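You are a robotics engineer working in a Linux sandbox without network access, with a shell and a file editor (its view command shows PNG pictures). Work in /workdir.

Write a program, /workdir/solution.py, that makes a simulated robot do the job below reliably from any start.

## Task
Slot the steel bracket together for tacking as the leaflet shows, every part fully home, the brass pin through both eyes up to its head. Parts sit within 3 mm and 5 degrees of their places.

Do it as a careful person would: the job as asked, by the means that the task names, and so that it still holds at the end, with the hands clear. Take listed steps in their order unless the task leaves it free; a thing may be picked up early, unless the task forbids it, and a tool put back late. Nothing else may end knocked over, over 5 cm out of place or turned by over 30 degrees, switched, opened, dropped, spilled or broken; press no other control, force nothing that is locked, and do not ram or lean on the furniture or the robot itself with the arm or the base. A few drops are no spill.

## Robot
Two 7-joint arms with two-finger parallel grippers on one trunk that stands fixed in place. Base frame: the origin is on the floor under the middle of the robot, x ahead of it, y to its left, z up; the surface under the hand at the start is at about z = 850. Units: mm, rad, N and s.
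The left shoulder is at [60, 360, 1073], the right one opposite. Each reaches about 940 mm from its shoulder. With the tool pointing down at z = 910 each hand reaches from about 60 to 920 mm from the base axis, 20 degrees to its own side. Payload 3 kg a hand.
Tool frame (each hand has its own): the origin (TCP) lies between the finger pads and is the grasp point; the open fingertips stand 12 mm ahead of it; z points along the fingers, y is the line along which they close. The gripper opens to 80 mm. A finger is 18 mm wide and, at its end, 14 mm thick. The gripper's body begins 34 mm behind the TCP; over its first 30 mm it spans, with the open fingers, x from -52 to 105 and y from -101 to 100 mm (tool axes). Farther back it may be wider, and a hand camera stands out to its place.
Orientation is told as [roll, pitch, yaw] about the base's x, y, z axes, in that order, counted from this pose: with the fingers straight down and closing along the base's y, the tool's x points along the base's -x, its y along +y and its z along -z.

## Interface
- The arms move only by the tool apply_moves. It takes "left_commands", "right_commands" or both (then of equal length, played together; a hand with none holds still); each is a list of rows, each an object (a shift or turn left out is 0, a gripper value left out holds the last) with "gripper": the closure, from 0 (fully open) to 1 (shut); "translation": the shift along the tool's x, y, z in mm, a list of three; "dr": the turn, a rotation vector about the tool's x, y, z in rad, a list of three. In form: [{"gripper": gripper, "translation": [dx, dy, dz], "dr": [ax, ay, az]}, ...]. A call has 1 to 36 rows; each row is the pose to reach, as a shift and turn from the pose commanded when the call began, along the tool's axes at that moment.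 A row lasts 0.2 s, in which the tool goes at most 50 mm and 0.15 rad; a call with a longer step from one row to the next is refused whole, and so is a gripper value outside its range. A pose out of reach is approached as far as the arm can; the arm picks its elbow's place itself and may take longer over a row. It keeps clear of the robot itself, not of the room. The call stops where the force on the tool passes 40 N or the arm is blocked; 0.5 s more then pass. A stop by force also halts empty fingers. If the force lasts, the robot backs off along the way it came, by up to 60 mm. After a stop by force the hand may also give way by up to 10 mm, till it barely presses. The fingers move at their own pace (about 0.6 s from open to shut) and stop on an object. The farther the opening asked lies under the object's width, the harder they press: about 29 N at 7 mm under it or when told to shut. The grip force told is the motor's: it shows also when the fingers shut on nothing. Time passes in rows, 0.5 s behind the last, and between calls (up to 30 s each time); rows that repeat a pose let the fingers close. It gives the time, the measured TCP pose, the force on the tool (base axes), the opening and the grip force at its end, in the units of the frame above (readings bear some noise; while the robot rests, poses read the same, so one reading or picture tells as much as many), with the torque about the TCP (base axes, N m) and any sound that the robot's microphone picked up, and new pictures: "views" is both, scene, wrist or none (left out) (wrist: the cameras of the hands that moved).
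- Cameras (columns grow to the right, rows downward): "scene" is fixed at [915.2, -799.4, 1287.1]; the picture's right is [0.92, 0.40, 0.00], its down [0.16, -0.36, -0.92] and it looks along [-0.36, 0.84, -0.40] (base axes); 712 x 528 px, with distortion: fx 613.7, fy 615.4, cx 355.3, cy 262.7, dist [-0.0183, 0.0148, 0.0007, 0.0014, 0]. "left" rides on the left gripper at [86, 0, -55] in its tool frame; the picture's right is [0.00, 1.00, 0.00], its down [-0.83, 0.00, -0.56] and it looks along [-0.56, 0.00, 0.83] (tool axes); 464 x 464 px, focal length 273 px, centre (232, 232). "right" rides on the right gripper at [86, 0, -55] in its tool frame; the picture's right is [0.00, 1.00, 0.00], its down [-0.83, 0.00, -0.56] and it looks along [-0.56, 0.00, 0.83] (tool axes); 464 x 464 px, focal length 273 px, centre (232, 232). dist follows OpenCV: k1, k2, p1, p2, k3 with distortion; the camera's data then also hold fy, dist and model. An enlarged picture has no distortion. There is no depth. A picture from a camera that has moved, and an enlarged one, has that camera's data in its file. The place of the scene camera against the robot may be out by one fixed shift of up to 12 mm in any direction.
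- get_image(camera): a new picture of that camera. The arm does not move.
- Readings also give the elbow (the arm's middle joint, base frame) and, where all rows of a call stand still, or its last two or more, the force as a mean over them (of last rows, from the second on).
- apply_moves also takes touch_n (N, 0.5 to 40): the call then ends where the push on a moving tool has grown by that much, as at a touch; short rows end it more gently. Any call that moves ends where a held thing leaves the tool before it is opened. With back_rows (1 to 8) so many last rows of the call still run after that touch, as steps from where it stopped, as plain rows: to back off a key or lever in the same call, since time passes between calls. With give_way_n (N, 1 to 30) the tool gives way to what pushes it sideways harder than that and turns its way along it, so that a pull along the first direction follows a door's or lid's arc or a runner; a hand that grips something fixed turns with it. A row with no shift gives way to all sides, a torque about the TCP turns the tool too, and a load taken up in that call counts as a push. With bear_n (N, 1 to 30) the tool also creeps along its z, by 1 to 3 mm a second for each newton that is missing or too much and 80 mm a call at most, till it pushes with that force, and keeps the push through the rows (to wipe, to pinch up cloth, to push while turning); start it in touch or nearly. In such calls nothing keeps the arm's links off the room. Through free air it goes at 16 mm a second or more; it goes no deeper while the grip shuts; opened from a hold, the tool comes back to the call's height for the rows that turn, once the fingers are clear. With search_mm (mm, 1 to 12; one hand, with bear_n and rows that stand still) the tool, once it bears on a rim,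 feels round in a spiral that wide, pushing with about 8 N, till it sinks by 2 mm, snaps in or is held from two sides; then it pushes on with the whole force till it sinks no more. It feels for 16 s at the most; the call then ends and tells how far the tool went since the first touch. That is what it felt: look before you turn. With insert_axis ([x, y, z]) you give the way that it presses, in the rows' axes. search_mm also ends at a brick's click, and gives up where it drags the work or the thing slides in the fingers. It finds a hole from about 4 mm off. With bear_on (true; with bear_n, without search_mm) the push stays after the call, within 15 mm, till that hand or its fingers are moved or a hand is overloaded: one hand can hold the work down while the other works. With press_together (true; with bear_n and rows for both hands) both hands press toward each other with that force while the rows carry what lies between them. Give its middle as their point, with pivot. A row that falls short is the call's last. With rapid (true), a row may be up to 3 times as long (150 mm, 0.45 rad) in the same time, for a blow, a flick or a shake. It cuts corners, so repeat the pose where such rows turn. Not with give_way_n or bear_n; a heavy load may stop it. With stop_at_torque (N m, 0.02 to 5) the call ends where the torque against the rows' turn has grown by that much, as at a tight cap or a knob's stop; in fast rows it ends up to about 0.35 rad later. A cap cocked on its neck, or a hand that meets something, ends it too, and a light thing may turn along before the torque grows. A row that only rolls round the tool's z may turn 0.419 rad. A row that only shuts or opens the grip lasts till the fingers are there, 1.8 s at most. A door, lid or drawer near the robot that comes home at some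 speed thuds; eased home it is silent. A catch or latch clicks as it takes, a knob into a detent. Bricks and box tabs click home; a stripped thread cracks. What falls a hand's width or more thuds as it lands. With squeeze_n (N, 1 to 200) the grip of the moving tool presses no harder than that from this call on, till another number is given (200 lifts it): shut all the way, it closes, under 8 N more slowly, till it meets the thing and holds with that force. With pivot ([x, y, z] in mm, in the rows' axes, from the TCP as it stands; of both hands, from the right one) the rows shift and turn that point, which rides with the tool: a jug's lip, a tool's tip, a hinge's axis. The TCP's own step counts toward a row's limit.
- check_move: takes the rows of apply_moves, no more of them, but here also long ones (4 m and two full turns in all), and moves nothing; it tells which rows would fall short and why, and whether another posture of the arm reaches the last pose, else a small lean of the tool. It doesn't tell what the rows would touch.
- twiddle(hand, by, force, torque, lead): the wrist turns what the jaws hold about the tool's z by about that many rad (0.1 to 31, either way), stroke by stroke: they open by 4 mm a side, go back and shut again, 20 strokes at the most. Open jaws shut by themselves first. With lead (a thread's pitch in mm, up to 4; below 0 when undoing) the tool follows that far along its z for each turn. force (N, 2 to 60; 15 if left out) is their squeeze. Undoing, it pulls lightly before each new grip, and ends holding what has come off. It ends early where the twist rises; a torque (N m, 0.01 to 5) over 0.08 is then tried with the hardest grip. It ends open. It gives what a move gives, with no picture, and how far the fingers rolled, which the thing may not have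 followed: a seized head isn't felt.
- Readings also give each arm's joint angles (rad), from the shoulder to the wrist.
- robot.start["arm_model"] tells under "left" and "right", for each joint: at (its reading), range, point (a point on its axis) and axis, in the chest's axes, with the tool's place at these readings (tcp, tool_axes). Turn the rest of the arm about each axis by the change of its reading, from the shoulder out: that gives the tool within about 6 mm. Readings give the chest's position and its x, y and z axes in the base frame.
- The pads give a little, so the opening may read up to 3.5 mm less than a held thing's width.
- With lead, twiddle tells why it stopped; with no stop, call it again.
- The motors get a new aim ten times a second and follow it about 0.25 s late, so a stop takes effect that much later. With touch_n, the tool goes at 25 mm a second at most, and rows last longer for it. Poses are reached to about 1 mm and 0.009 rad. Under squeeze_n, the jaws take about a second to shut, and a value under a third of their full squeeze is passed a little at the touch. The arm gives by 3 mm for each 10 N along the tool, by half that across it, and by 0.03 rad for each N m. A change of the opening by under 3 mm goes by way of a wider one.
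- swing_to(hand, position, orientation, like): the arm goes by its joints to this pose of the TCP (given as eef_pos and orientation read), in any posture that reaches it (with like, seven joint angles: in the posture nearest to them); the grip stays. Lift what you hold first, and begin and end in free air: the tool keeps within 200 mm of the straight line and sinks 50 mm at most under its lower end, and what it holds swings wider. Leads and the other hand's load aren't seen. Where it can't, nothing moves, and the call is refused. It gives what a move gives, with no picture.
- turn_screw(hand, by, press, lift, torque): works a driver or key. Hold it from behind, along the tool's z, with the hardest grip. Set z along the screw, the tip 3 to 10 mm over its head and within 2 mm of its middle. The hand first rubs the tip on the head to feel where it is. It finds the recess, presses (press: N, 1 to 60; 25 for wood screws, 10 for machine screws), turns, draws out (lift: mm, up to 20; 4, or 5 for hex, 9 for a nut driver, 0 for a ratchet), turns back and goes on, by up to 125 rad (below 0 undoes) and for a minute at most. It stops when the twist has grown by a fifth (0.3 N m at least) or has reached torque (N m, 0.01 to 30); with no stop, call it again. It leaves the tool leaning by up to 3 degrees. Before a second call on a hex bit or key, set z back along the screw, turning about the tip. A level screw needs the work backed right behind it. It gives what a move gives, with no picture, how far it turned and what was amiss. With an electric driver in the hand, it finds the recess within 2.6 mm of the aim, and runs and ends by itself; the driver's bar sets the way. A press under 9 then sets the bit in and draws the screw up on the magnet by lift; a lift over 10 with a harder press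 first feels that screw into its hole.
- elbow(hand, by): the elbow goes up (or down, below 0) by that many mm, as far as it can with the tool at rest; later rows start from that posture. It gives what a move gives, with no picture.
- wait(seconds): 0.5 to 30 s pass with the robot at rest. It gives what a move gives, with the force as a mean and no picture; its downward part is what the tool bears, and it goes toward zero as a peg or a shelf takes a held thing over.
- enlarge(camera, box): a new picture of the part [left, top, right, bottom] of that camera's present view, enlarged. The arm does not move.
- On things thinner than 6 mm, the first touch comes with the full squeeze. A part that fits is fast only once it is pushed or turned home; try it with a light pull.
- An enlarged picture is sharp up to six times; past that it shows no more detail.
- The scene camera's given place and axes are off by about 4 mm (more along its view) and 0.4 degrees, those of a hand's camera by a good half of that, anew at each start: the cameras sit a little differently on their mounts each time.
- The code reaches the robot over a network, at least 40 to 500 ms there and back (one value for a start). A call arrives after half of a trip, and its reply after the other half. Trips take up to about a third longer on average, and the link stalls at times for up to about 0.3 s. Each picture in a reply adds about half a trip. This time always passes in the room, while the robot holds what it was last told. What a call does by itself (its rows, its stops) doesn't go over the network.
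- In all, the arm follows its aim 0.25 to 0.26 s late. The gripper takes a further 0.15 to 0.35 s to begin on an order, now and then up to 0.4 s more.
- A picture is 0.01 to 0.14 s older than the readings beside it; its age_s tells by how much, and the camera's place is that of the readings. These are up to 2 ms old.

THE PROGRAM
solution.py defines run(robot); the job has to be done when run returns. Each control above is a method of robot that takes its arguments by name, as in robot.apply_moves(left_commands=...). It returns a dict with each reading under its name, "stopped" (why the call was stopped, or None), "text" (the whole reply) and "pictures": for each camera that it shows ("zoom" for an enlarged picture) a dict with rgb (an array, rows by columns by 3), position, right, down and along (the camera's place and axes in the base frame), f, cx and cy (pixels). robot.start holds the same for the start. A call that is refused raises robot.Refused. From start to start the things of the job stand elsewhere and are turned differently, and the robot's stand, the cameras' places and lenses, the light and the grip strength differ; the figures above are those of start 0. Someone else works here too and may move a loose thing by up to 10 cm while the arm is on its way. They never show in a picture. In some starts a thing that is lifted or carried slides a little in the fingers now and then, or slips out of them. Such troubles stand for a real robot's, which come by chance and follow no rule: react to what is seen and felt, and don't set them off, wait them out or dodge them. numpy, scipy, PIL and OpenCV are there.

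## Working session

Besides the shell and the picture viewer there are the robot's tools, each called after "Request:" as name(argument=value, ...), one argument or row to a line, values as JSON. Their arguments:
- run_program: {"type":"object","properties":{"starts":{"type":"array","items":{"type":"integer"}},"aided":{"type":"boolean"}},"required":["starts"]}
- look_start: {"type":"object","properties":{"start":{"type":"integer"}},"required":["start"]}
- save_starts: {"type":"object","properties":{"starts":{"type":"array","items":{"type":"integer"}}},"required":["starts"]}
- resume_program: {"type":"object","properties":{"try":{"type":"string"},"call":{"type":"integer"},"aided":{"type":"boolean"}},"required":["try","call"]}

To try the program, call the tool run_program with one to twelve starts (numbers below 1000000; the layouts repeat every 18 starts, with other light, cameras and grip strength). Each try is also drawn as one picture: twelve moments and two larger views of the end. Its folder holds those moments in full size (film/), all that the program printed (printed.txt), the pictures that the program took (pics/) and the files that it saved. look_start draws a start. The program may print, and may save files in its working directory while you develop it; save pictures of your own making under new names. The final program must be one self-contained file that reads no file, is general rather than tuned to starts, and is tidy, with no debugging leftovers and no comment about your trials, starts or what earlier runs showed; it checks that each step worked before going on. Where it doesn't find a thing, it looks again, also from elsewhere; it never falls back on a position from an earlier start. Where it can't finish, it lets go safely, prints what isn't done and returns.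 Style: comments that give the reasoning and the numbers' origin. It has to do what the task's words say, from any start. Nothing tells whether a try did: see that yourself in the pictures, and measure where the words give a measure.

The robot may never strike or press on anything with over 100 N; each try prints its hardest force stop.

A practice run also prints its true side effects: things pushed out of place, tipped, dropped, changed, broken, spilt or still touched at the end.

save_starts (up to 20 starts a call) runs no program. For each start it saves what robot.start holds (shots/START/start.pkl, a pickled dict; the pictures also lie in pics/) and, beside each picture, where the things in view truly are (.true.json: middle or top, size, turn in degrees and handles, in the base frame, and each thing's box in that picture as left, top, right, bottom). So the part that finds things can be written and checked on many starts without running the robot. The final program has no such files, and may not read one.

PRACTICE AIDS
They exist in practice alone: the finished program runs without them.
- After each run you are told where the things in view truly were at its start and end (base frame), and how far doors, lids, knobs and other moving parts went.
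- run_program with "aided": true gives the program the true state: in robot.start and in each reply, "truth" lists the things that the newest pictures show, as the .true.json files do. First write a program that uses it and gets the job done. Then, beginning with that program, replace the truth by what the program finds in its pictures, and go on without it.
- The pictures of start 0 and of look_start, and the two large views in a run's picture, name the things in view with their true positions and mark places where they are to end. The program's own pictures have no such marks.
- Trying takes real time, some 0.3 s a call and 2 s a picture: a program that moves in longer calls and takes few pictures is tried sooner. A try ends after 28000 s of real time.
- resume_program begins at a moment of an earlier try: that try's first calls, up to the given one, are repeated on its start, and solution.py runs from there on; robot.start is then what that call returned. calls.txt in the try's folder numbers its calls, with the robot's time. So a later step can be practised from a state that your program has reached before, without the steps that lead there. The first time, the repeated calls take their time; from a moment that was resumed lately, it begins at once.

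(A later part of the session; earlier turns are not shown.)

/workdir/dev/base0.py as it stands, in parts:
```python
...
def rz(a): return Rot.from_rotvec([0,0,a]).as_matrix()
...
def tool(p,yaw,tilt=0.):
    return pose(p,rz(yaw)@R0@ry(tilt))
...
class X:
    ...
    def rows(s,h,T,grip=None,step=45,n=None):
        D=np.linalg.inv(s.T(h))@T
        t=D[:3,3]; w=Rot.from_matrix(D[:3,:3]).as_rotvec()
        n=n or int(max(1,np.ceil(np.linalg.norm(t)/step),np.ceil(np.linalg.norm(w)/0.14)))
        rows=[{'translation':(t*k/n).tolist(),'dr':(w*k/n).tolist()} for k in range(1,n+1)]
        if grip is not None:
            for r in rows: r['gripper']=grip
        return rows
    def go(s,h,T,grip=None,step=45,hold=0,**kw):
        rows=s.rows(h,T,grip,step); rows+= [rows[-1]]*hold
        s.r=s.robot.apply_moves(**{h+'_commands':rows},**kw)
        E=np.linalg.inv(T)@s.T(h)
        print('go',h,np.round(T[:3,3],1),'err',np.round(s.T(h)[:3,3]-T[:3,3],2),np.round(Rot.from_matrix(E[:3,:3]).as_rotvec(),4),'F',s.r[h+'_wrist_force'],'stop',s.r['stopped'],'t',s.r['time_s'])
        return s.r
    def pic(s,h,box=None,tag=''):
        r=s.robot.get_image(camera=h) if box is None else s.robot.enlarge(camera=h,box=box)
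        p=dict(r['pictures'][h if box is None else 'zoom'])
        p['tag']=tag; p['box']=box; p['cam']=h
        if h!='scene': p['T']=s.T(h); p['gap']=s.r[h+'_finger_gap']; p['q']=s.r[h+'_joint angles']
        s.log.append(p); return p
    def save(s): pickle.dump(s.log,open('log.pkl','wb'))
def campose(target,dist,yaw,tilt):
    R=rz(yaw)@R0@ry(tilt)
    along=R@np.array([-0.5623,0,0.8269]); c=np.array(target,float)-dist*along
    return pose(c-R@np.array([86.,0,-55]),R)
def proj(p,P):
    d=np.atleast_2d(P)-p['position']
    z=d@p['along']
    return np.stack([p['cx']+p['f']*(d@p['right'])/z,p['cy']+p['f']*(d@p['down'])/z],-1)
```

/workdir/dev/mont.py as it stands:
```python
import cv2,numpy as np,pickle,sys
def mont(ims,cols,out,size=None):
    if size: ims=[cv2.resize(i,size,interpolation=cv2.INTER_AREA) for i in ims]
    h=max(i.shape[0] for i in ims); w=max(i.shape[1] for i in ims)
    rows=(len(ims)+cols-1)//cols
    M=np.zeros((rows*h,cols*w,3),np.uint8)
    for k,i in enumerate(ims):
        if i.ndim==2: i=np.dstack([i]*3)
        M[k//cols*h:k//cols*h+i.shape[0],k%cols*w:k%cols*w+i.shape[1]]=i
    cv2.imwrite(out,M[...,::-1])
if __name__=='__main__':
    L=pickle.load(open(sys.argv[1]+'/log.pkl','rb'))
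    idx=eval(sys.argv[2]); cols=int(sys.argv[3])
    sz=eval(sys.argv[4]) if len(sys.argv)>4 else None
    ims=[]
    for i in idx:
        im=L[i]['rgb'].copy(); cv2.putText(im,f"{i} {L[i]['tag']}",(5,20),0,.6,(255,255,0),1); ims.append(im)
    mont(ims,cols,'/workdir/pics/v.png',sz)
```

Request:
run_program(
  starts=[0],
)

```text
start 0: the program ran to its end; ended at 168 s after 98 calls; force stops 0; side effects: none; picture: runs/004_start0/film.png
truly, at the start (base frame, mm): slotted foot plate middle [643.0, -218.0, 854.0], turned 9.0 degrees; long web middle [436.0, 16.0, 894.0], turned -45.0 degrees; toe gusset middle [524.0, -74.0, 888.0], turned -45.0 degrees; eye lug middle [588.0, -10.0, 888.0], turned -45.0 degrees; bolt boss middle [662.0, -201.0, 869.0], turned -106.0 degrees; long web middle [468.0, 48.0, 894.0], turned -45.0 degrees; toe gusset middle [556.0, -42.0, 888.0], turned -45.0 degrees; eye lug middle [620.0, 22.0, 888.0], turned -45.0 degrees; bolt boss middle [588.0, -161.0, 869.0], turned -64.0 degrees; cross rib middle [500.0, 79.0, 887.0], turned -45.0 degrees; cross rib middle [532.0, 111.0, 887.0], turned -45.0 degrees; cross rib middle [564.0, 142.0, 887.0], turned -45.0 degrees; slotted deck middle [614.0, 191.0, 876.0], turned -45.0 degrees; brass lining pin middle [726.0, 138.0, 872.0], turned 45.0 degrees; clamp screw middle [866.0, -336.0, 948.0], turned to -240.0 degrees (shut -1440.0, open 1440.0); clamp pad middle [863.0, -339.0, 904.0], slid to -1.2 (shut -7.0, open 7.0)
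truly, at the end (base frame, mm): slotted foot plate middle [643.0, -218.0, 854.0], turned 9.0 degrees; long web middle [436.0, 16.0, 894.0], turned -45.0 degrees; toe gusset middle [523.0, -73.0, 888.0], turned -45.0 degrees; eye lug middle [590.0, -12.0, 888.0], turned -45.0 degrees; bolt boss middle [662.0, -201.0, 869.0], turned -106.0 degrees; long web middle [468.0, 48.0, 894.0], turned -45.0 degrees; toe gusset middle [556.0, -42.0, 888.0], turned -45.0 degrees; eye lug middle [620.0, 22.0, 888.0], turned -45.0 degrees; bolt boss middle [588.0, -161.0, 869.0], turned -64.0 degrees; cross rib middle [500.0, 79.0, 887.0], turned -45.0 degrees; cross rib middle [532.0, 111.0, 887.0], turned -45.0 degrees; cross rib middle [564.0, 142.0, 887.0], turned -45.0 degrees; slotted deck middle [614.0, 191.0, 876.0], turned -45.0 degrees; brass lining pin middle [725.0, 137.0, 872.0], turned 44.0 degrees; plate rack board middle [571.0, 86.0, 862.0], turned -45.0 degrees; bracket leaflet middle [905.0, 156.0, 983.0], turned -45.0 degrees
truly, parts that move: clamp screw turns from -1440 (shut) to 1440 (open) degrees: -240 at the start, -240 to -240 on the way, -240 at the end; clamp pad slides from -7 (shut) to 7 (open) mm: -1.2 at the start, -1.2 to -1.2 on the way, -1.2 at the end; teaching monitor turns from -8 (shut) to 3 (open) degrees: 0 at the start, 0 to 0 on the way, 0 at the end
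rr [ 0.3  1.4 -0.1] [ 0.      0.     -0.0014] F [0.3, 0.5, 0.6] stop None t 83.3
5.9 28.9 [-0.7, -0.7, -1.0] [-0.01, 0.11, -0.07]
go right [ 500.   79. 1005.] err [0.3 0.6 0.2] [-0.003  -0.      0.0016] F [0.8, 0.8, -1.3] stop None t 88.0
go right [ 600. -480. 1070.] err [ 1.7 -0.1  1.6] [0.002  0.005  0.0004] F [-0.2, -0.1, -0.4] stop None t 93.5
go right [ 500.   79. 1005.] err [-1.5  0.3  1.5] [ 0.002   0.002  -0.0034] F [-0.6, 0.5, -1.5] stop None t 99.8
go right [500.   79.  906.5] err [ 0.   0.5 11.2] [-0.004  -0.009   0.0036] F [0.6, 0.2, -2.0] stop stopped in row 11 (right hand): the force on the tool changed by as much as was asked; the commanded pose now lies on the row's line, as far along as the tool got t 104.9
go right [ 500.   79. 1005.] err [ 0.7  0.5 -0.6] [-0.      0.003   0.0036] F [0.0, -0.3, -0.1] stop None t 108.5
go right [524. -74. 995.] err [0.6 0.9 0.9] [ 0.002  -0.     -0.0054] F [-0.3, 0.0, 0.0] stop None t 110.2
go right [524. -74. 895.] err [ 0.3 -1.2 -0.4] [ 0.003  -0.003  -0.0034] F [0.4, -0.4, 0.6] stop None t 113.8
5.7 28.7 [2.3, 0.6, -0.4] [0.03, -0.02, 0.0]
go right [524. -74. 995.] err [-0.5  0.   0.5] [ 0.005  -0.002  -0.0034] F [0.3, -0.5, -1.0] stop None t 118.5
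go right [ 600. -480. 1070.] err [-3.  -2.4 -1.8] [-0.004  -0.003   0.0044] F [0.8, -0.3, -0.3] stop None t 123.7
go right [524. -74. 995.] err [ 1.7  1.4 -0.2] [-0.002  -0.002  -0.0004] F [0.4, 0.0, -1.1] stop None t 129.7
go right [524.  -74.  896.5] err [-0.5  0.3 -0.5] [-0.002  -0.002   0.0016] F [-0.2, 1.0, -0.9] stop None t 134.6
go right [524. -74. 995.] err [ 0.4 -0.5  0.4] [0.003  0.     0.0016] F [0.2, 0.0, 0.0] stop None t 138.2
go right [ 588.  -10. 1008.] err [-0.2 -0.2  0.9] [ 0.007  -0.     -0.0004] F [-0.4, -0.4, 0.3] stop None t 139.8
go right [588. -10. 908.] err [-0.4  1.5 -1.2] [-0.005   0.005   0.0016] F [0.4, -0.5, 0.2] stop None t 143.3
5.8 28.9 [-1.7, -1.2, -0.2] [-0.06, 0.04, -0.03]
go right [ 588.  -10. 1008.] err [ 0.7 -0.9  0. ] [-0.002  -0.002  -0.0064] F [0.4, 0.1, -0.7] stop None t 148.1
go right [ 600. -480. 1070.] err [-4.  -0.3  1. ] [ 0.001  -0.003   0.0054] F [0.1, -1.1, -1.5] stop None t 153.3
go right [ 588.  -10. 1008.] err [-0.6  2.4 -2.1] [ 0.003  -0.004  -0.0054] F [0.1, 0.2, -0.4] stop None t 159.3
go right [588.  -10.  909.5] err [ 1.2 -0.9  1.3] [0.     0.     0.0006] F [0.0, -0.1, -0.3] stop None t 164.1
go right [ 588.  -10. 1008.] err [ 0.2 -0.4 -0.7] [0.002  0.002  0.0006] F [0.0, -0.5, -0.7] stop None t 167.7
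```

```bash
cd /workdir; head -52 runs/004_start0/printed.txt; python3 dev/mont.py runs/004_start0 "[5,6,12,13,20,27]" 2
```

```text
go left [ 500.  450. 1200.] err [-0.5 -0.5  0.4] [ 0.003 -0.002  0.002] F [0.0, 0.0, -0.1] stop None t 2.0
go right [ 560. -200. 1000.] err [-0.4 -0.6 -0.7] [0.002 0.    0.001] F [0.3, -0.3, 0.1] stop None t 3.8
move 3.8 [559.6, -200.6, 999.3] [-0.002, 0.0, 0.499] [ 484.6 -242.9 1053.2]
wait 5.6 [559.6, -200.6, 999.7] [0.0, 0.0, 0.497] 
wait 7.1 [559.6, -200.6, 999.7] [0.0, 0.0, 0.497] 
wait 8.6 [559.6, -200.6, 999.7] [0.0, 0.0, 0.497] 
dict_keys(['stopped', 'text', 'taken', 'pictures']) [ 484.5 -242.8 1053.5]
[0.3, 0, 0] 10.6 [559.6, -200.6, 999.7] [0.0, 0.0, 0.497] 
   wait 12.0 [559.6, -200.6, 999.7] [0.0, 0.0, 0.497] 
[0.3, 0, 0] 13.2 [559.6, -200.6, 999.7] [0.0, 0.0, 0.497] 
   wait 14.8 [559.6, -200.6, 999.7] [0.0, 0.0, 0.497] 
[0.3, 0, 0] 16.0 [558.7, -200.9, 999.5] [0.0, 0.0, 0.497] 
   wait 17.5 [558.7, -200.9, 999.6] [0.0, 0.0, 0.497] 
[0.3, 0, 0] 18.7 [558.7, -200.9, 999.6] [0.0, 0.0, 0.497] 
   wait 20.2 [558.7, -200.9, 999.6] [0.0, 0.0, 0.497] 
[-0.3, 0, 0] 21.4 [558.7, -200.9, 999.6] [0.0, 0.0, 0.497] 
   wait 22.9 [558.7, -200.9, 999.6] [0.0, 0.0, 0.497] 
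[-0.3, 0, 0] 24.1 [559.6, -200.7, 999.9] [0.0, 0.0, 0.497] 
   wait 25.6 [559.6, -200.7, 999.8] [0.0, 0.0, 0.497] 
[-0.3, 0, 0] 26.7 [559.6, -200.7, 999.8] [0.0, 0.0, 0.497] 
   wait 28.2 [559.6, -200.7, 999.8] [0.0, 0.0, 0.497] 
[-0.3, 0, 0] 29.4 [559.6, -200.7, 999.8] [0.0, 0.0, 0.497] 
   wait 30.9 [559.6, -200.7, 999.8] [0.0, 0.0, 0.497] 
[0, 0, 0] 32.1 [559.6, -200.7, 999.8] [0.0, 0.0, 0.497] 
   wait 33.6 [559.6, -200.7, 999.8] [0.0, 0.0, 0.497] 
[0, 0, 0] 34.9 [559.6, -200.7, 999.8] [0.0, 0.0, 0.497] 
   wait 36.3 [559.6, -200.7, 999.8] [0.0, 0.0, 0.497] 
[0, 5, 0] 37.5 [557.3, -195.0, 999.6] [0.0, 0.0, 0.497] 
   wait 39.0 [557.4, -195.2, 999.6] [0.0, 0.0, 0.497] 
[0, -5, 0] 40.2 [559.3, -199.8, 999.8] [0.0, 0.0, 0.497] 
   wait 41.7 [559.2, -199.7, 999.8] [0.0, 0.0, 0.497] 
[0, 0, 20] 42.9 [559.1, -200.1, 980.0] [0.0, 0.0, 0.497] 
   wait 44.4 [559.2, -200.2, 979.9] [0.0, 0.0, 0.497] 
[0, 0, -20] 45.6 [560.0, -200.0, 999.6] [0.0, 0.0, 0.497] 
   wait 47.1 [559.7, -199.9, 999.7] [0.0, 0.0, 0.497] 
go right [ 436.   16. 1012.] err [-0.2 -0.8  0.2] [-0.004  -0.002  -0.0024] F [-0.1, -1.0, 0.9] stop None t 50.1
go right [436.  16. 912.] err [-1.1  0.3 -0.3] [ 0.002   0.003  -0.0054] F [0.1, 0.3, 0.2] stop None t 53.6
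5.9 29.1 [0.6, 0.3, -0.2] [-0.02, -0.03, -0.01]
go right [ 436.   16. 1012.] err [ 0.7  0.  -0.1] [ 0.003   0.004  -0.0004] F [-0.1, 0.0, -3.4] stop None t 58.3
go right [ 600. -480. 1070.] err [-0.7 -0.4  2.2] [0.007  0.002  0.0014] F [0.2, -0.6, -2.4] stop None t 63.5
go right [ 436.   16. 1012.] err [-0.2  0.1  2.4] [-0.001   0.002  -0.0014] F [0.5, -0.3, -3.0] stop None t 69.6
go right [436.   16.  913.5] err [-0.3  0.  -0.5] [-0.001   0.002  -0.0014] F [0.0, -0.6, -2.7] stop None t 74.6
go right [ 436.   16. 1012.] err [-0.5 -1.   0.1] [-0.      0.002   0.0006] F [-0.1, 0.4, 0.6] stop None t 78.2
go right [ 500.   79. 1005.] err [ 0.9 -0.3 -0.3] [ 0.002  -0.     -0.0014] F [-0.3, -0.1, -0.1] stop None t 79.8
go right [500.  79. 905.] err [ 0.3  1.4 -0.1] [ 0.      0.     -0.0014] F [0.3, 0.5, 0.6] stop None t 83.3
5.9 28.9 [-0.7, -0.7, -1.0] [-0.01, 0.11, -0.07]
go right [ 500.   79. 1005.] err [0.3 0.6 0.2] [-0.003  -0.      0.0016] F [0.8, 0.8, -1.3] stop None t 88.0
go right [ 600. -480. 1070.] err [ 1.7 -0.1  1.6] [0.002  0.005  0.0004] F [-0.2, -0.1, -0.4] stop None t 93.5
go right [ 500.   79. 1005.] err [-1.5  0.3  1.5] [ 0.002   0.002  -0.0034] F [-0.6, 0.5, -1.5] stop None t 99.8
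go right [500.   79.  906.5] err [ 0.   0.5 11.2] [-0.004  -0.009   0.0036] F [0.6, 0.2, -2.0] stop stopped in row 11 (right hand): the force on the tool changed by as much as was asked; the commanded pose now lies on the row's line, as far along as the tool got t 104.9
go right [ 500.   79. 1005.] err [ 0.7  0.5 -0.6] [-0.      0.003   0.0036] F [0.0, -0.3, -0.1] stop None t 108.5
go right [524. -74. 995.] err [0.6 0.9 0.9] [ 0.002  -0.     -0.0054] F [-0.3, 0.0, 0.0] stop None t 110.2
```

View /workdir/pics/v.png

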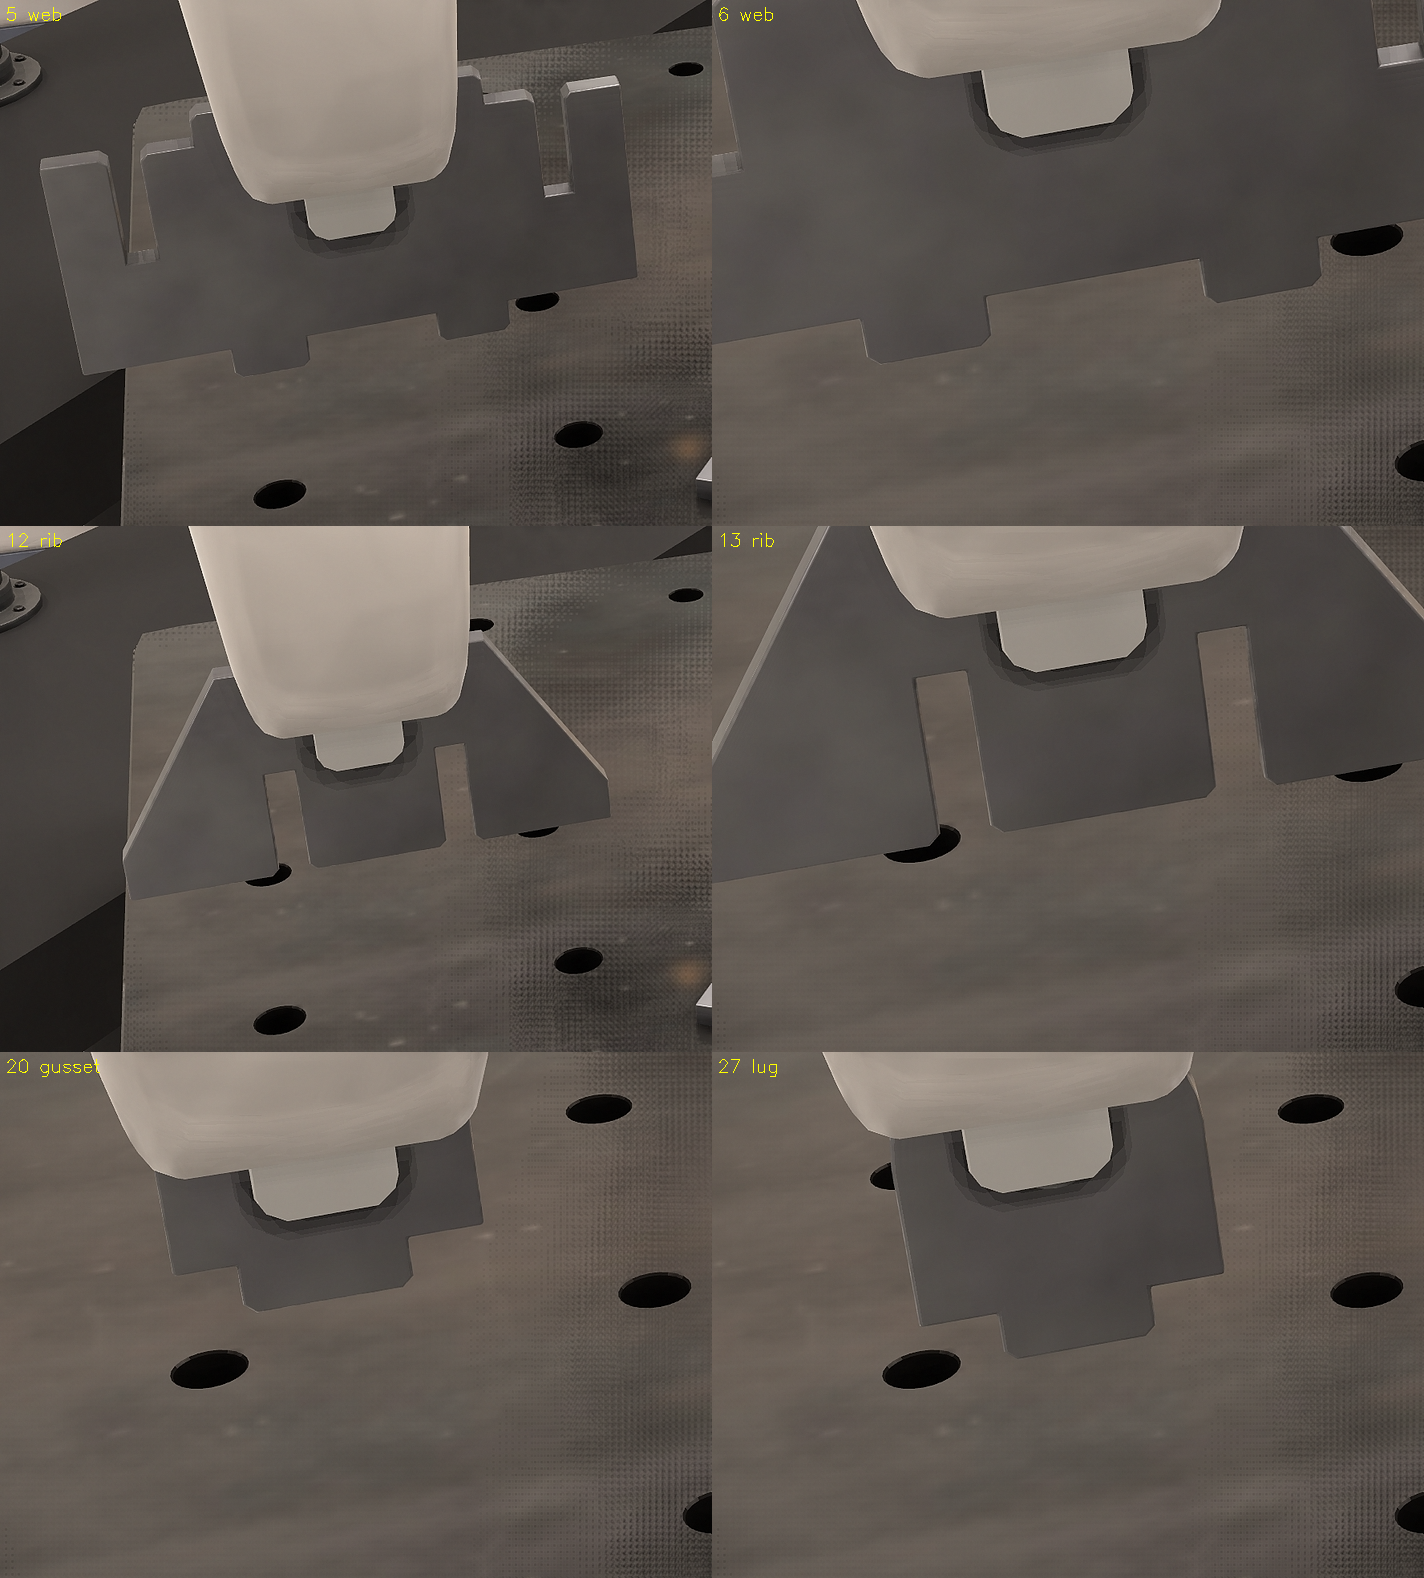

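```bash
cd /workdir/dev; cat > e3.py <<'E'
def run(robot):
    x=X(robot); h='right'
    cmd=x.T(h); out=[]
    def to(T,tag,n=None,**kw):
        nonlocal cmd
        D=np.linalg.inv(cmd)@T
        t=D[:3,3]; w=Rot.from_matrix(D[:3,:3]).as_rotvec()
        n=n or int(max(1,np.ceil(np.linalg.norm(t)/45),np.ceil(np.linalg.norm(w)/0.14)))
        x.r=robot.apply_moves(right_commands=[{'translation':(t*k/n).tolist(),'dr':(w*k/n).tolist()} for k in range(1,n+1)],**kw)
        cmd=T; out.append((tag,T,x.T(h),x.r['right_joint angles']))
    T0=tool([560,-200,1000],0.5)
    to(T0,'go'); to(T0,'go')
    for ax in range(3):
        for k in list(range(1,17))+list(range(15,-1,-1)):
            T=T0.copy(); T[ax,3]+=.2*k; to(T,'t%d'%ax)
    for ax in range(3):
        for k in list(range(1,14))+list(range(12,-1,-1)):
            T=T0.copy(); T[:3,:3]=(rx,ry,rz)[ax](.002*k)@T[:3,:3]; to(T,'r%d'%ax)
    rng=np.random.default_rng(0)
    for k in range(30):
        T=tool([560,-200,1000]+rng.uniform(-60,60,3),rng.uniform(-.5,1),rng.uniform(-.3,.3)); to(T,'rnd'); to(T,'rnd2')
    pickle.dump(out,open('log.pkl','wb'))
E
cat base0.py e3.py > ../solution.py
```

```text
(no output)
```

Request:
run_program(
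  starts=[0],
)

```text
start 0: the program ran to its end; ended at 308 s after 236 calls; force stops 0; side effects: none; picture: runs/005_start0/film.png
truly, at the start (base frame, mm): slotted foot plate middle [643.0, -218.0, 854.0], turned 9.0 degrees; long web middle [436.0, 16.0, 894.0], turned -45.0 degrees; toe gusset middle [524.0, -74.0, 888.0], turned -45.0 degrees; eye lug middle [588.0, -10.0, 888.0], turned -45.0 degrees; bolt boss middle [662.0, -201.0, 869.0], turned -106.0 degrees; long web middle [468.0, 48.0, 894.0], turned -45.0 degrees; toe gusset middle [556.0, -42.0, 888.0], turned -45.0 degrees; eye lug middle [620.0, 22.0, 888.0], turned -45.0 degrees; bolt boss middle [588.0, -161.0, 869.0], turned -64.0 degrees; cross rib middle [500.0, 79.0, 887.0], turned -45.0 degrees; cross rib middle [532.0, 111.0, 887.0], turned -45.0 degrees; cross rib middle [564.0, 142.0, 887.0], turned -45.0 degrees; slotted deck middle [614.0, 191.0, 876.0], turned -45.0 degrees; brass lining pin middle [726.0, 138.0, 872.0], turned 45.0 degrees; clamp screw middle [866.0, -336.0, 948.0], turned to -240.0 degrees (shut -1440.0, open 1440.0); clamp pad middle [863.0, -339.0, 904.0], slid to -1.2 (shut -7.0, open 7.0)
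truly, at the end (base frame, mm): slotted foot plate middle [643.0, -218.0, 854.0], turned 9.0 degrees; long web middle [436.0, 16.0, 894.0], turned -45.0 degrees; toe gusset middle [524.0, -74.0, 888.0], turned -45.0 degrees; eye lug middle [588.0, -10.0, 888.0], turned -45.0 degrees; bolt boss middle [662.0, -201.0, 869.0], turned -106.0 degrees; long web middle [468.0, 48.0, 894.0], turned -45.0 degrees; toe gusset middle [556.0, -42.0, 888.0], turned -45.0 degrees; eye lug middle [620.0, 22.0, 888.0], turned -45.0 degrees; bolt boss middle [588.0, -161.0, 869.0], turned -64.0 degrees; cross rib middle [500.0, 79.0, 887.0], turned -45.0 degrees; cross rib middle [532.0, 111.0, 887.0], turned -45.0 degrees; cross rib middle [564.0, 142.0, 887.0], turned -45.0 degrees; slotted deck middle [614.0, 191.0, 876.0], turned -45.0 degrees; brass lining pin middle [726.0, 138.0, 872.0], turned 45.0 degrees; clamp screw middle [866.0, -336.0, 948.0], turned to -240.0 degrees (shut -1440.0, open 1440.0); clamp pad middle [863.0, -339.0, 904.0], slid to -1.2 (shut -7.0, open 7.0)
truly, parts that move: clamp screw turns from -1440 (shut) to 1440 (open) degrees: -240 at the start, -240 to -240 on the way, -240 at the end; clamp pad slides from -7 (shut) to 7 (open) mm: -1.2 at the start, -1.2 to -1.2 on the way, -1.2 at the end
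```

```bash
cd /workdir/dev; cat > a3.py <<'E'
from fit0 import *
import matplotlib; matplotlib.use('Agg')
import matplotlib.pyplot as plt
L=pickle.load(open('../runs/005_start0/log.pkl','rb'))
T0=L[0][1]
def d(A,B): return np.r_[A[:3,3]-B[:3,3],1000*Rot.from_matrix(A[:3,:3]@B[:3,:3].T).as_rotvec()]
fig,ax=plt.subplots(4,1,figsize=(14,11))
S=[l for l in L if not l[0].startswith('rnd')]
c=np.array([d(l[1],T0) for l in S]); m=np.array([d(l[2],T0) for l in S])
for k,col in enumerate('rgb'):
    ax[0].plot(c[:,k],col+':'); ax[0].plot(m[:,k],col+'.-')
    ax[1].plot(c[:,3+k],col+':'); ax[1].plot(m[:,3+k],col+'.-')
S=[l for l in L if l[0].startswith('rnd')]
e=np.array([d(l[2],l[1]) for l in S])
for k,col in enumerate('rgb'):
    ax[2].plot(e[:,k],col+'.-'); ax[3].plot(e[:,3+k],col+'.-')
for a in ax: a.grid()
plt.tight_layout(); plt.savefig('../pics/v.png',dpi=90)
E
python3 a3.py
```

```text
Traceback (most recent call last):
  File "/workdir/dev/a3.py", line 2, in <module>
    import matplotlib; matplotlib.use('Agg')
    ^^^^^^^^^^^^^^^^^
ModuleNotFoundError: No module named 'matplotlib'
```

View /workdir/pics/v.png

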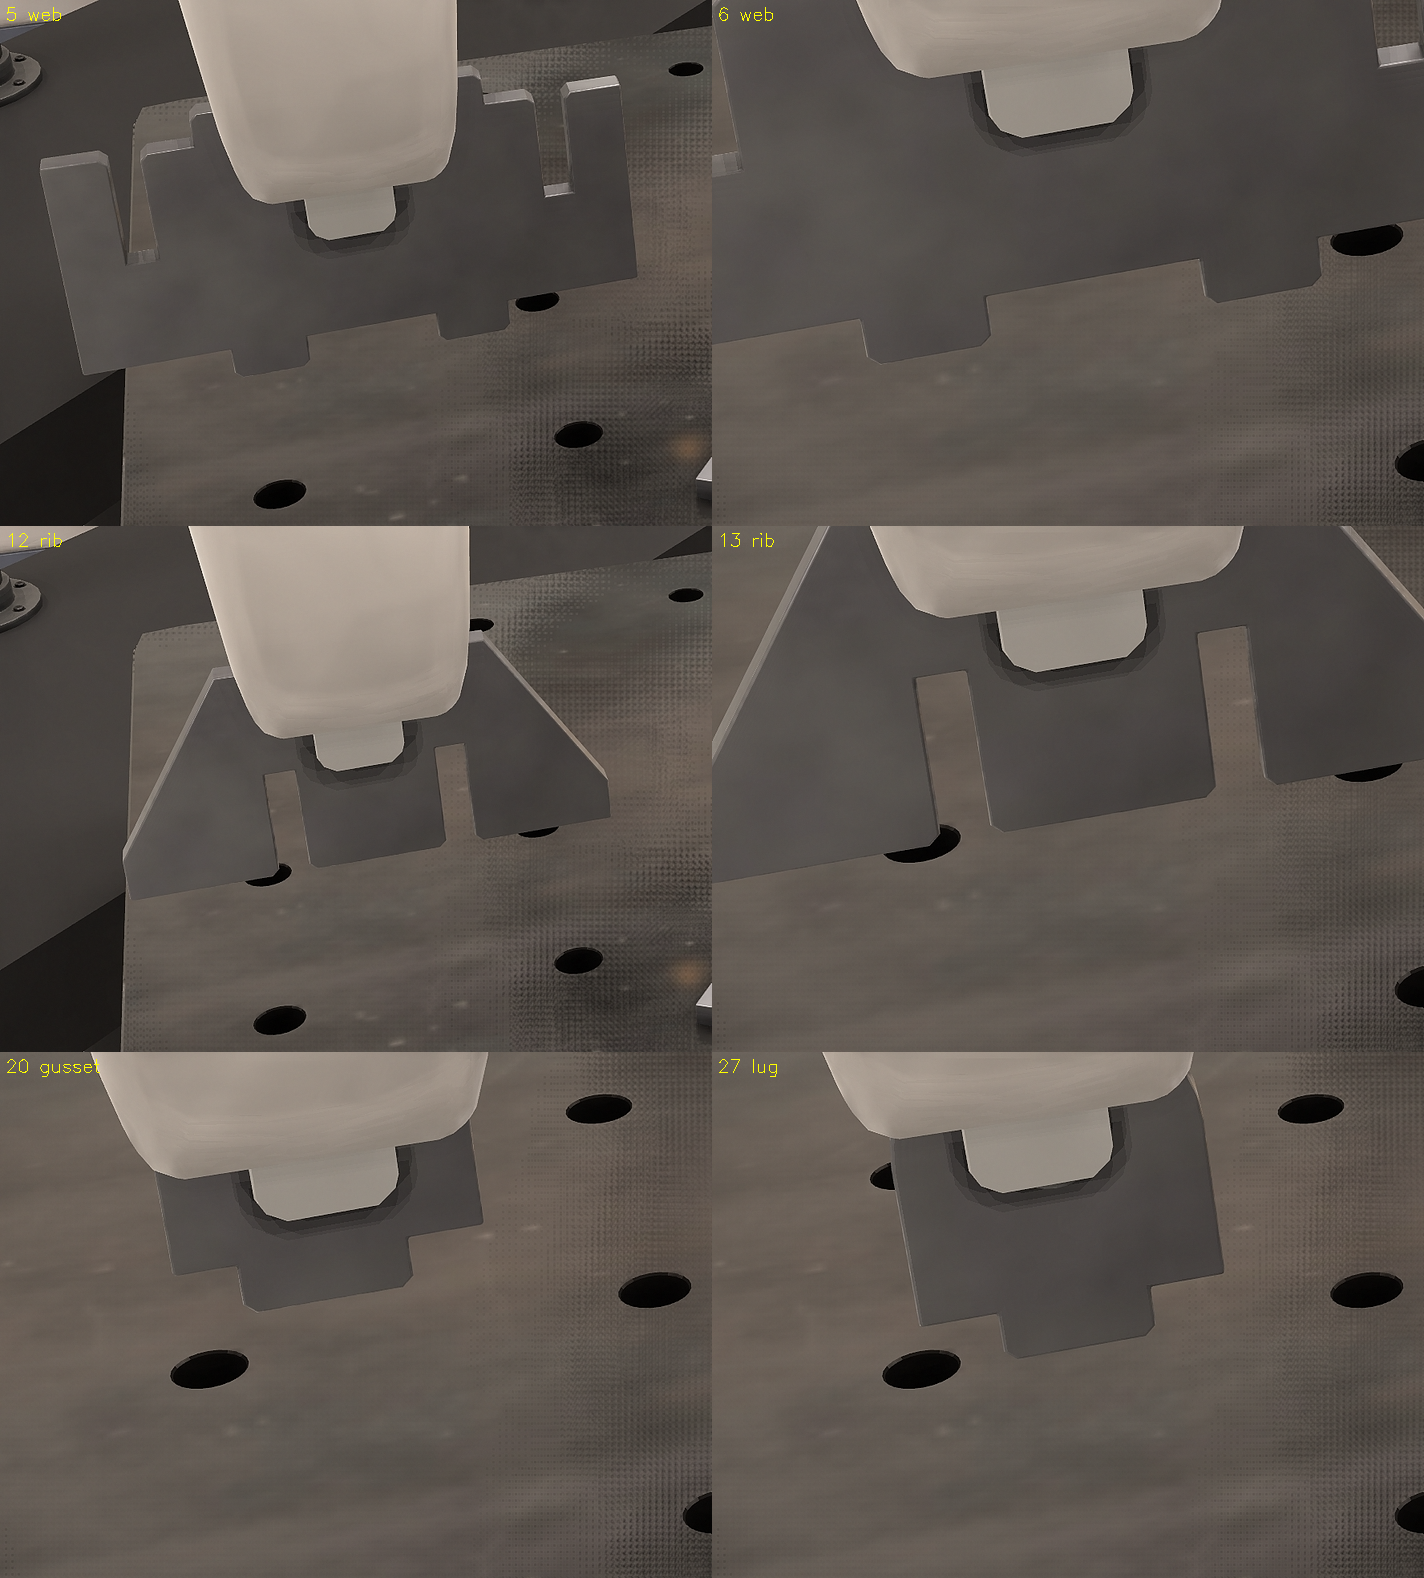

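```bash
cd /workdir/dev; cat > a3.py <<'E'
from fit0 import *
L=pickle.load(open('../runs/005_start0/log.pkl','rb'))
T0=L[0][1]
def d(A,B): return np.r_[A[:3,3]-B[:3,3],1000*Rot.from_matrix(A[:3,:3]@B[:3,:3].T).as_rotvec()]
def plot(series,lo,hi,grid):
    im=np.full((220,1100,3),255,np.uint8)
    Y=lambda v:int(210-(v-lo)/(hi-lo)*200)
    for g in np.arange(np.ceil(lo/grid)*grid,hi+.001,grid): cv2.line(im,(30,Y(g)),(1100,Y(g)),(220,220,220)); cv2.putText(im,'%g'%g,(0,Y(g)+4),0,.35,(0,0,0))
    for s,col,dots in series:
        P=[(int(35+i*1060/len(s)),Y(v)) for i,v in enumerate(s)]
        for a,b in zip(P,P[1:]): cv2.line(im,a,b,col,1,cv2.LINE_AA)
        if dots:
            for a in P: cv2.circle(im,a,2,col,-1)
    return im
C=[(0,0,255),(0,150,0),(255,0,0)]
S=[l for l in L if not l[0].startswith('rnd')]
c=np.array([d(l[1],T0) for l in S]); m=np.array([d(l[2],T0) for l in S])
S=[l for l in L if l[0].startswith('rnd')]
e=np.array([d(l[2],l[1]) for l in S])
cv2.imwrite('../pics/v.png',np.vstack([plot([(c[:,k],C[k],0) for k in range(3)]+[(m[:,k],C[k],1) for k in range(3)],-2,4,1),plot([(c[:,3+k],C[k],0) for k in range(3)]+[(m[:,3+k],C[k],1) for k in range(3)],-10,30,10),plot([(e[:,k],C[k],1) for k in range(3)],-2,2,1),plot([(e[:,3+k],C[k],1) for k in range(3)],-10,10,5)]))
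E
python3 a3.py
```

```text
(no output)
```

View /workdir/pics/v.png

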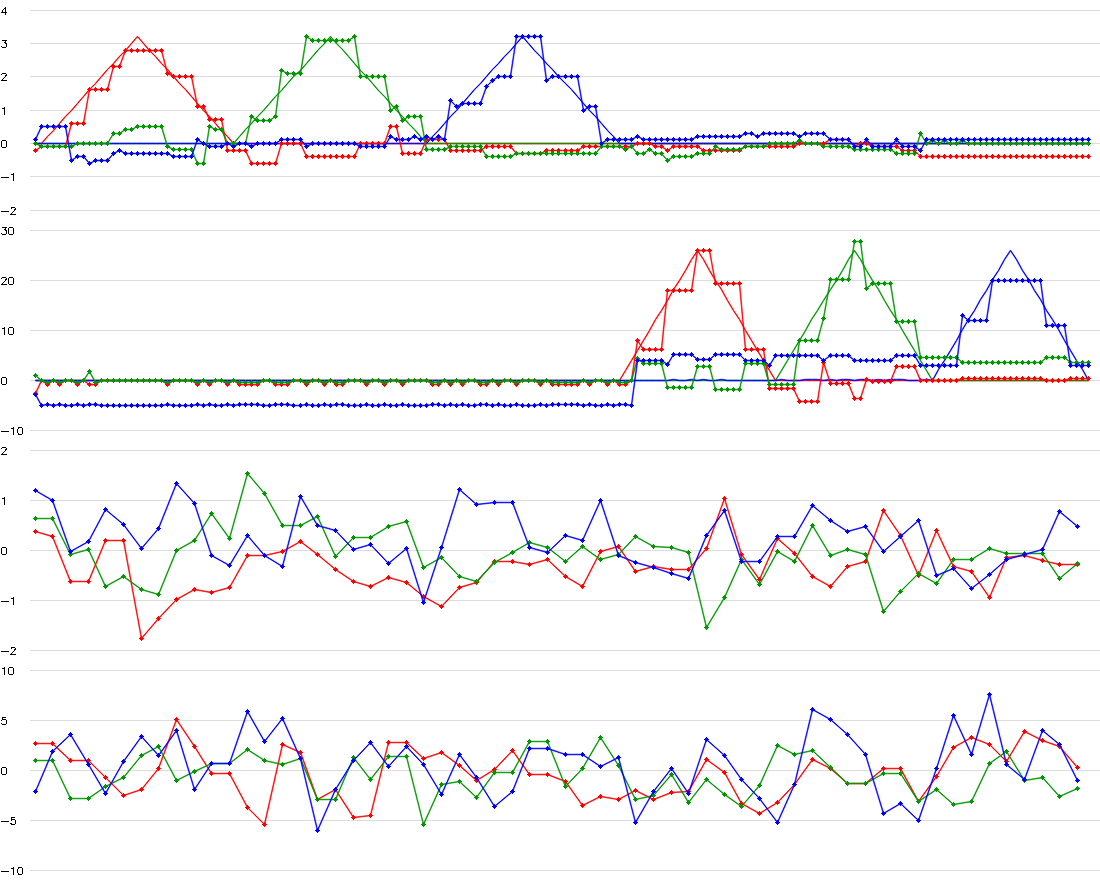

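```bash
cd /workdir; python3 dev/mont.py runs/004_start0 "[0,1,2,9,15,16,21,23,10]" 3
```

```text
(no output)
```

View /workdir/pics/v.png

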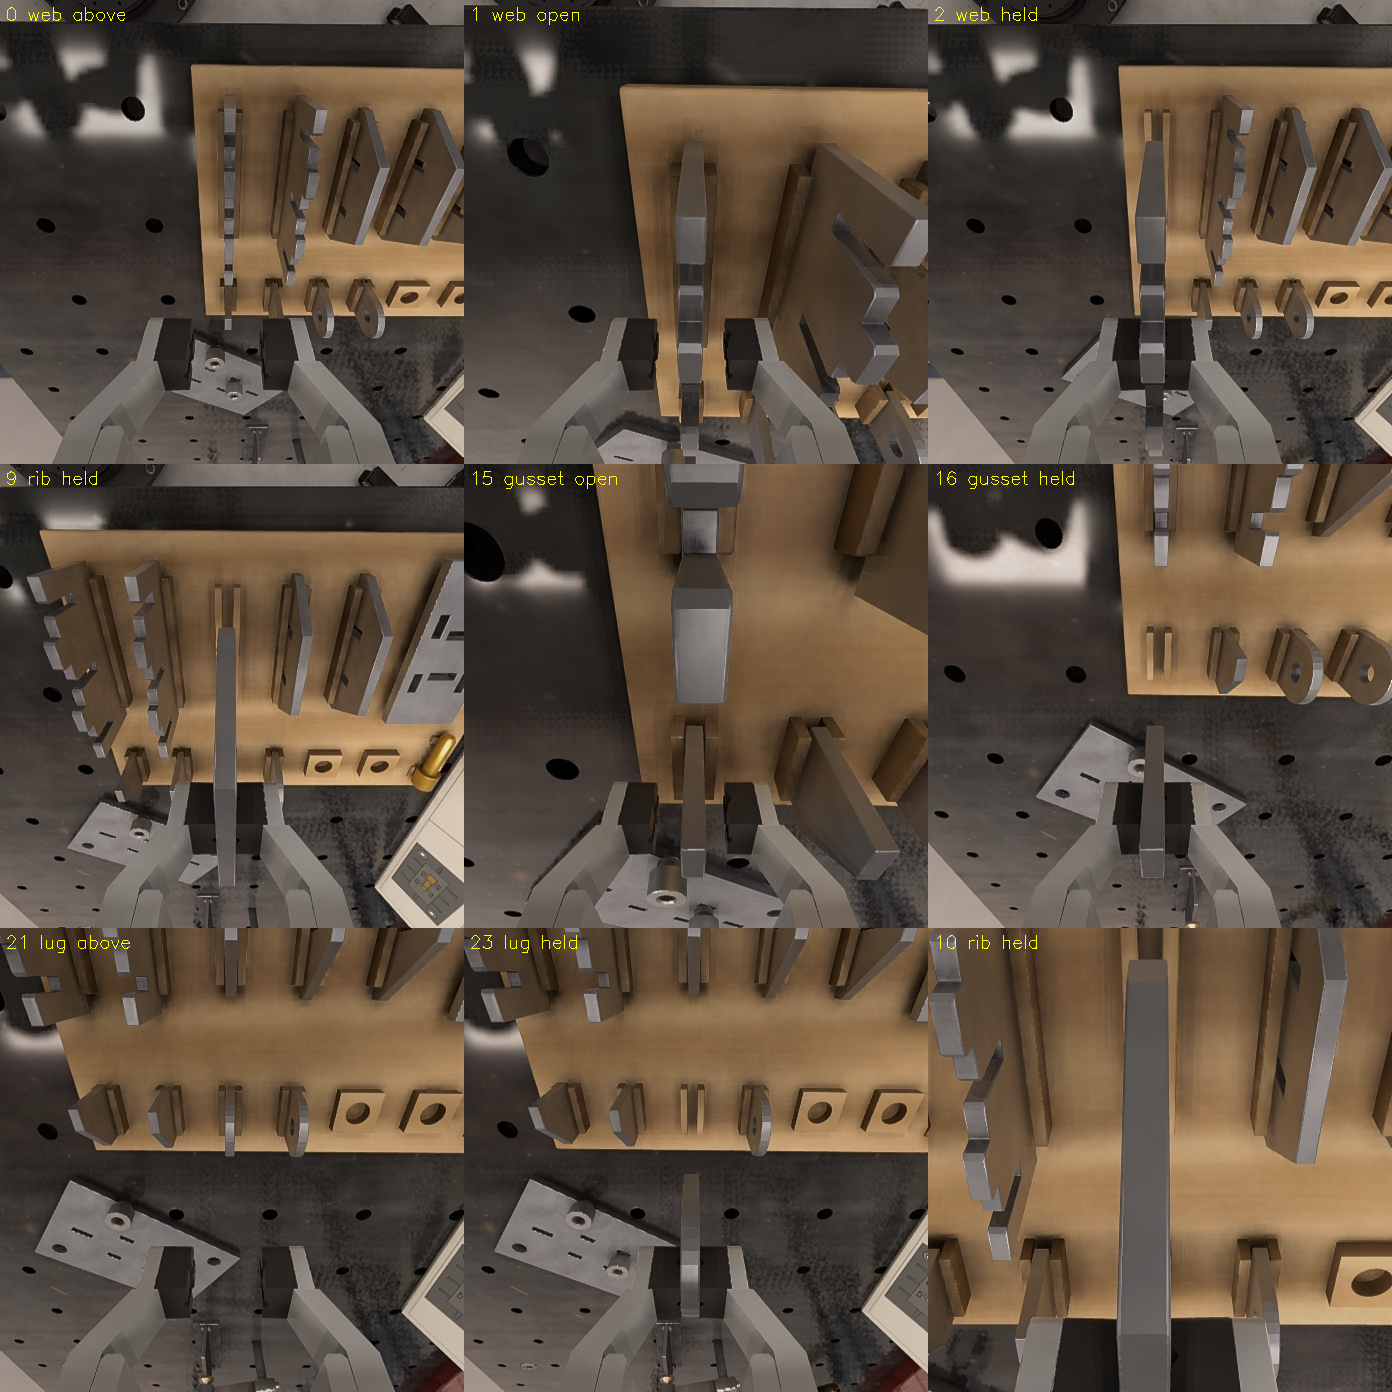

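```bash
cd /workdir/dev; cat > e4.py <<'E'
def run(robot):
    x=X(robot); h='right'
    x.go('left',tool([450,480,1200],0))
    c=np.array([775,-192,858.]); a=np.radians(59)
    r=robot.check_move(right_commands=x.rows(h,tool([900,-100,900],0),n=2)); print({k:v for k,v in r.items()})
    r=robot.check_move(right_commands=x.rows(h,tool([600,-300,950],-2.4),n=3)); print({k:v for k,v in r.items()})
    r=robot.check_move(right_commands=x.rows(h,tool([600,-300,950],0),n=1)); print({k:v for k,v in r.items()})
    sc=robot.start['pictures']['scene']; print(sc['position'],sc['along'])
    # hand pictures, level with the scene camera
    P=np.array([640,-250,sc['position'][2]-200]); d=P-sc['position']; az=np.arctan2(d[1],d[0])
    for yaw,g in ((az-np.pi/2,0),(az,0),(az,.92)):
        x.go(h,tool(P,yaw),grip=g,hold=3); p=x.pic('scene',tag='hand'); q=proj(p,P+[0,0,60])[0]
        x.pic('scene',[int(max(0,q[0]-150)),int(max(0,q[1]-110)),int(q[0]+150),int(max(0,q[1]-110)+222)],'hand')
    x.go(h,campose(c,280,0.5,0.2),grip=0,hold=2)
    for yaw,tilt,dist in ((a,0.2,250),(a-np.pi/2,0.1,330),(a+np.pi/2,0.6,200),(a,0.6,380)):
        if yaw>2: x.go(h,campose(c,dist+60,1.,tilt))
        x.go(h,campose(c,dist,yaw,tilt),hold=3); w=int(273*135/dist)
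        x.pic(h,[232-w,232-w,232+w,232+w],'cal')
    # drag
    G=tool([775-15,-192-15,858+12+8],a-np.pi/2); U=G.copy(); U[2,3]+=60
    x.go(h,U); x.go(h,G,step=20); x.pic(h,tag='drag')
    x.r=robot.apply_moves(right_commands=[{'translation':[0,0,2*k]} for k in range(1,8)],touch_n=6); print(x.r['text'])
    x.r=robot.apply_moves(right_commands=[{}]*5,bear_n=28); print(x.r['right_eef_pos'],x.r['right_wrist_force'],x.r['stopped'])
    T=tool(x.T(h)[:3,3]+[-70,-70,0],a-np.pi/2-.4)
    x.r=robot.apply_moves(right_commands=x.rows(h,T,n=20),bear_n=28); print(x.r['right_eef_pos'],x.r['right_orientation'],x.r['right_wrist_force'],x.r['right_wrist_torque'],x.r['stopped'])
    x.pic(h,tag='drag')
    T=x.T(h); T[2,3]+=200; x.go(h,T)
    rc=np.array([675,103,862.]); b=np.radians(-45)
    W=lambda u,v,z=0: rc+rz(b)@[u,v,z]
    def look(P,dist,yaw,tilt,half,tag):
        x.go(h,campose(P,dist,yaw,tilt),hold=3); p=x.pic(h,tag=tag); q=proj(p,P)[0]; w=int(max(39,273*half/dist))
        x.pic(h,[int(q[0]-w),int(q[1]-w),int(q[0]+w),int(q[1]+w)],tag)
    look(W(0,0),430,b+np.pi/2,.3,190,'rack')
    look(W(70,-110,25),200,b+np.pi/2,-.3,45,'gusset')
    look(W(70,-20,25),220,b+np.pi/2,-.25,50,'lug')
    look(W(-40,105,18),260,b+np.pi/2,.1,75,'deck')
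    look(W(70,140,10),280,b+np.pi/2,-.1,50,'pin')
    look([684,-114,861],150,b+np.pi/2,-.35,20,'boss')
    x.save()
E
cat base0.py e4.py > ../solution.py
```

```text
(no output)
```

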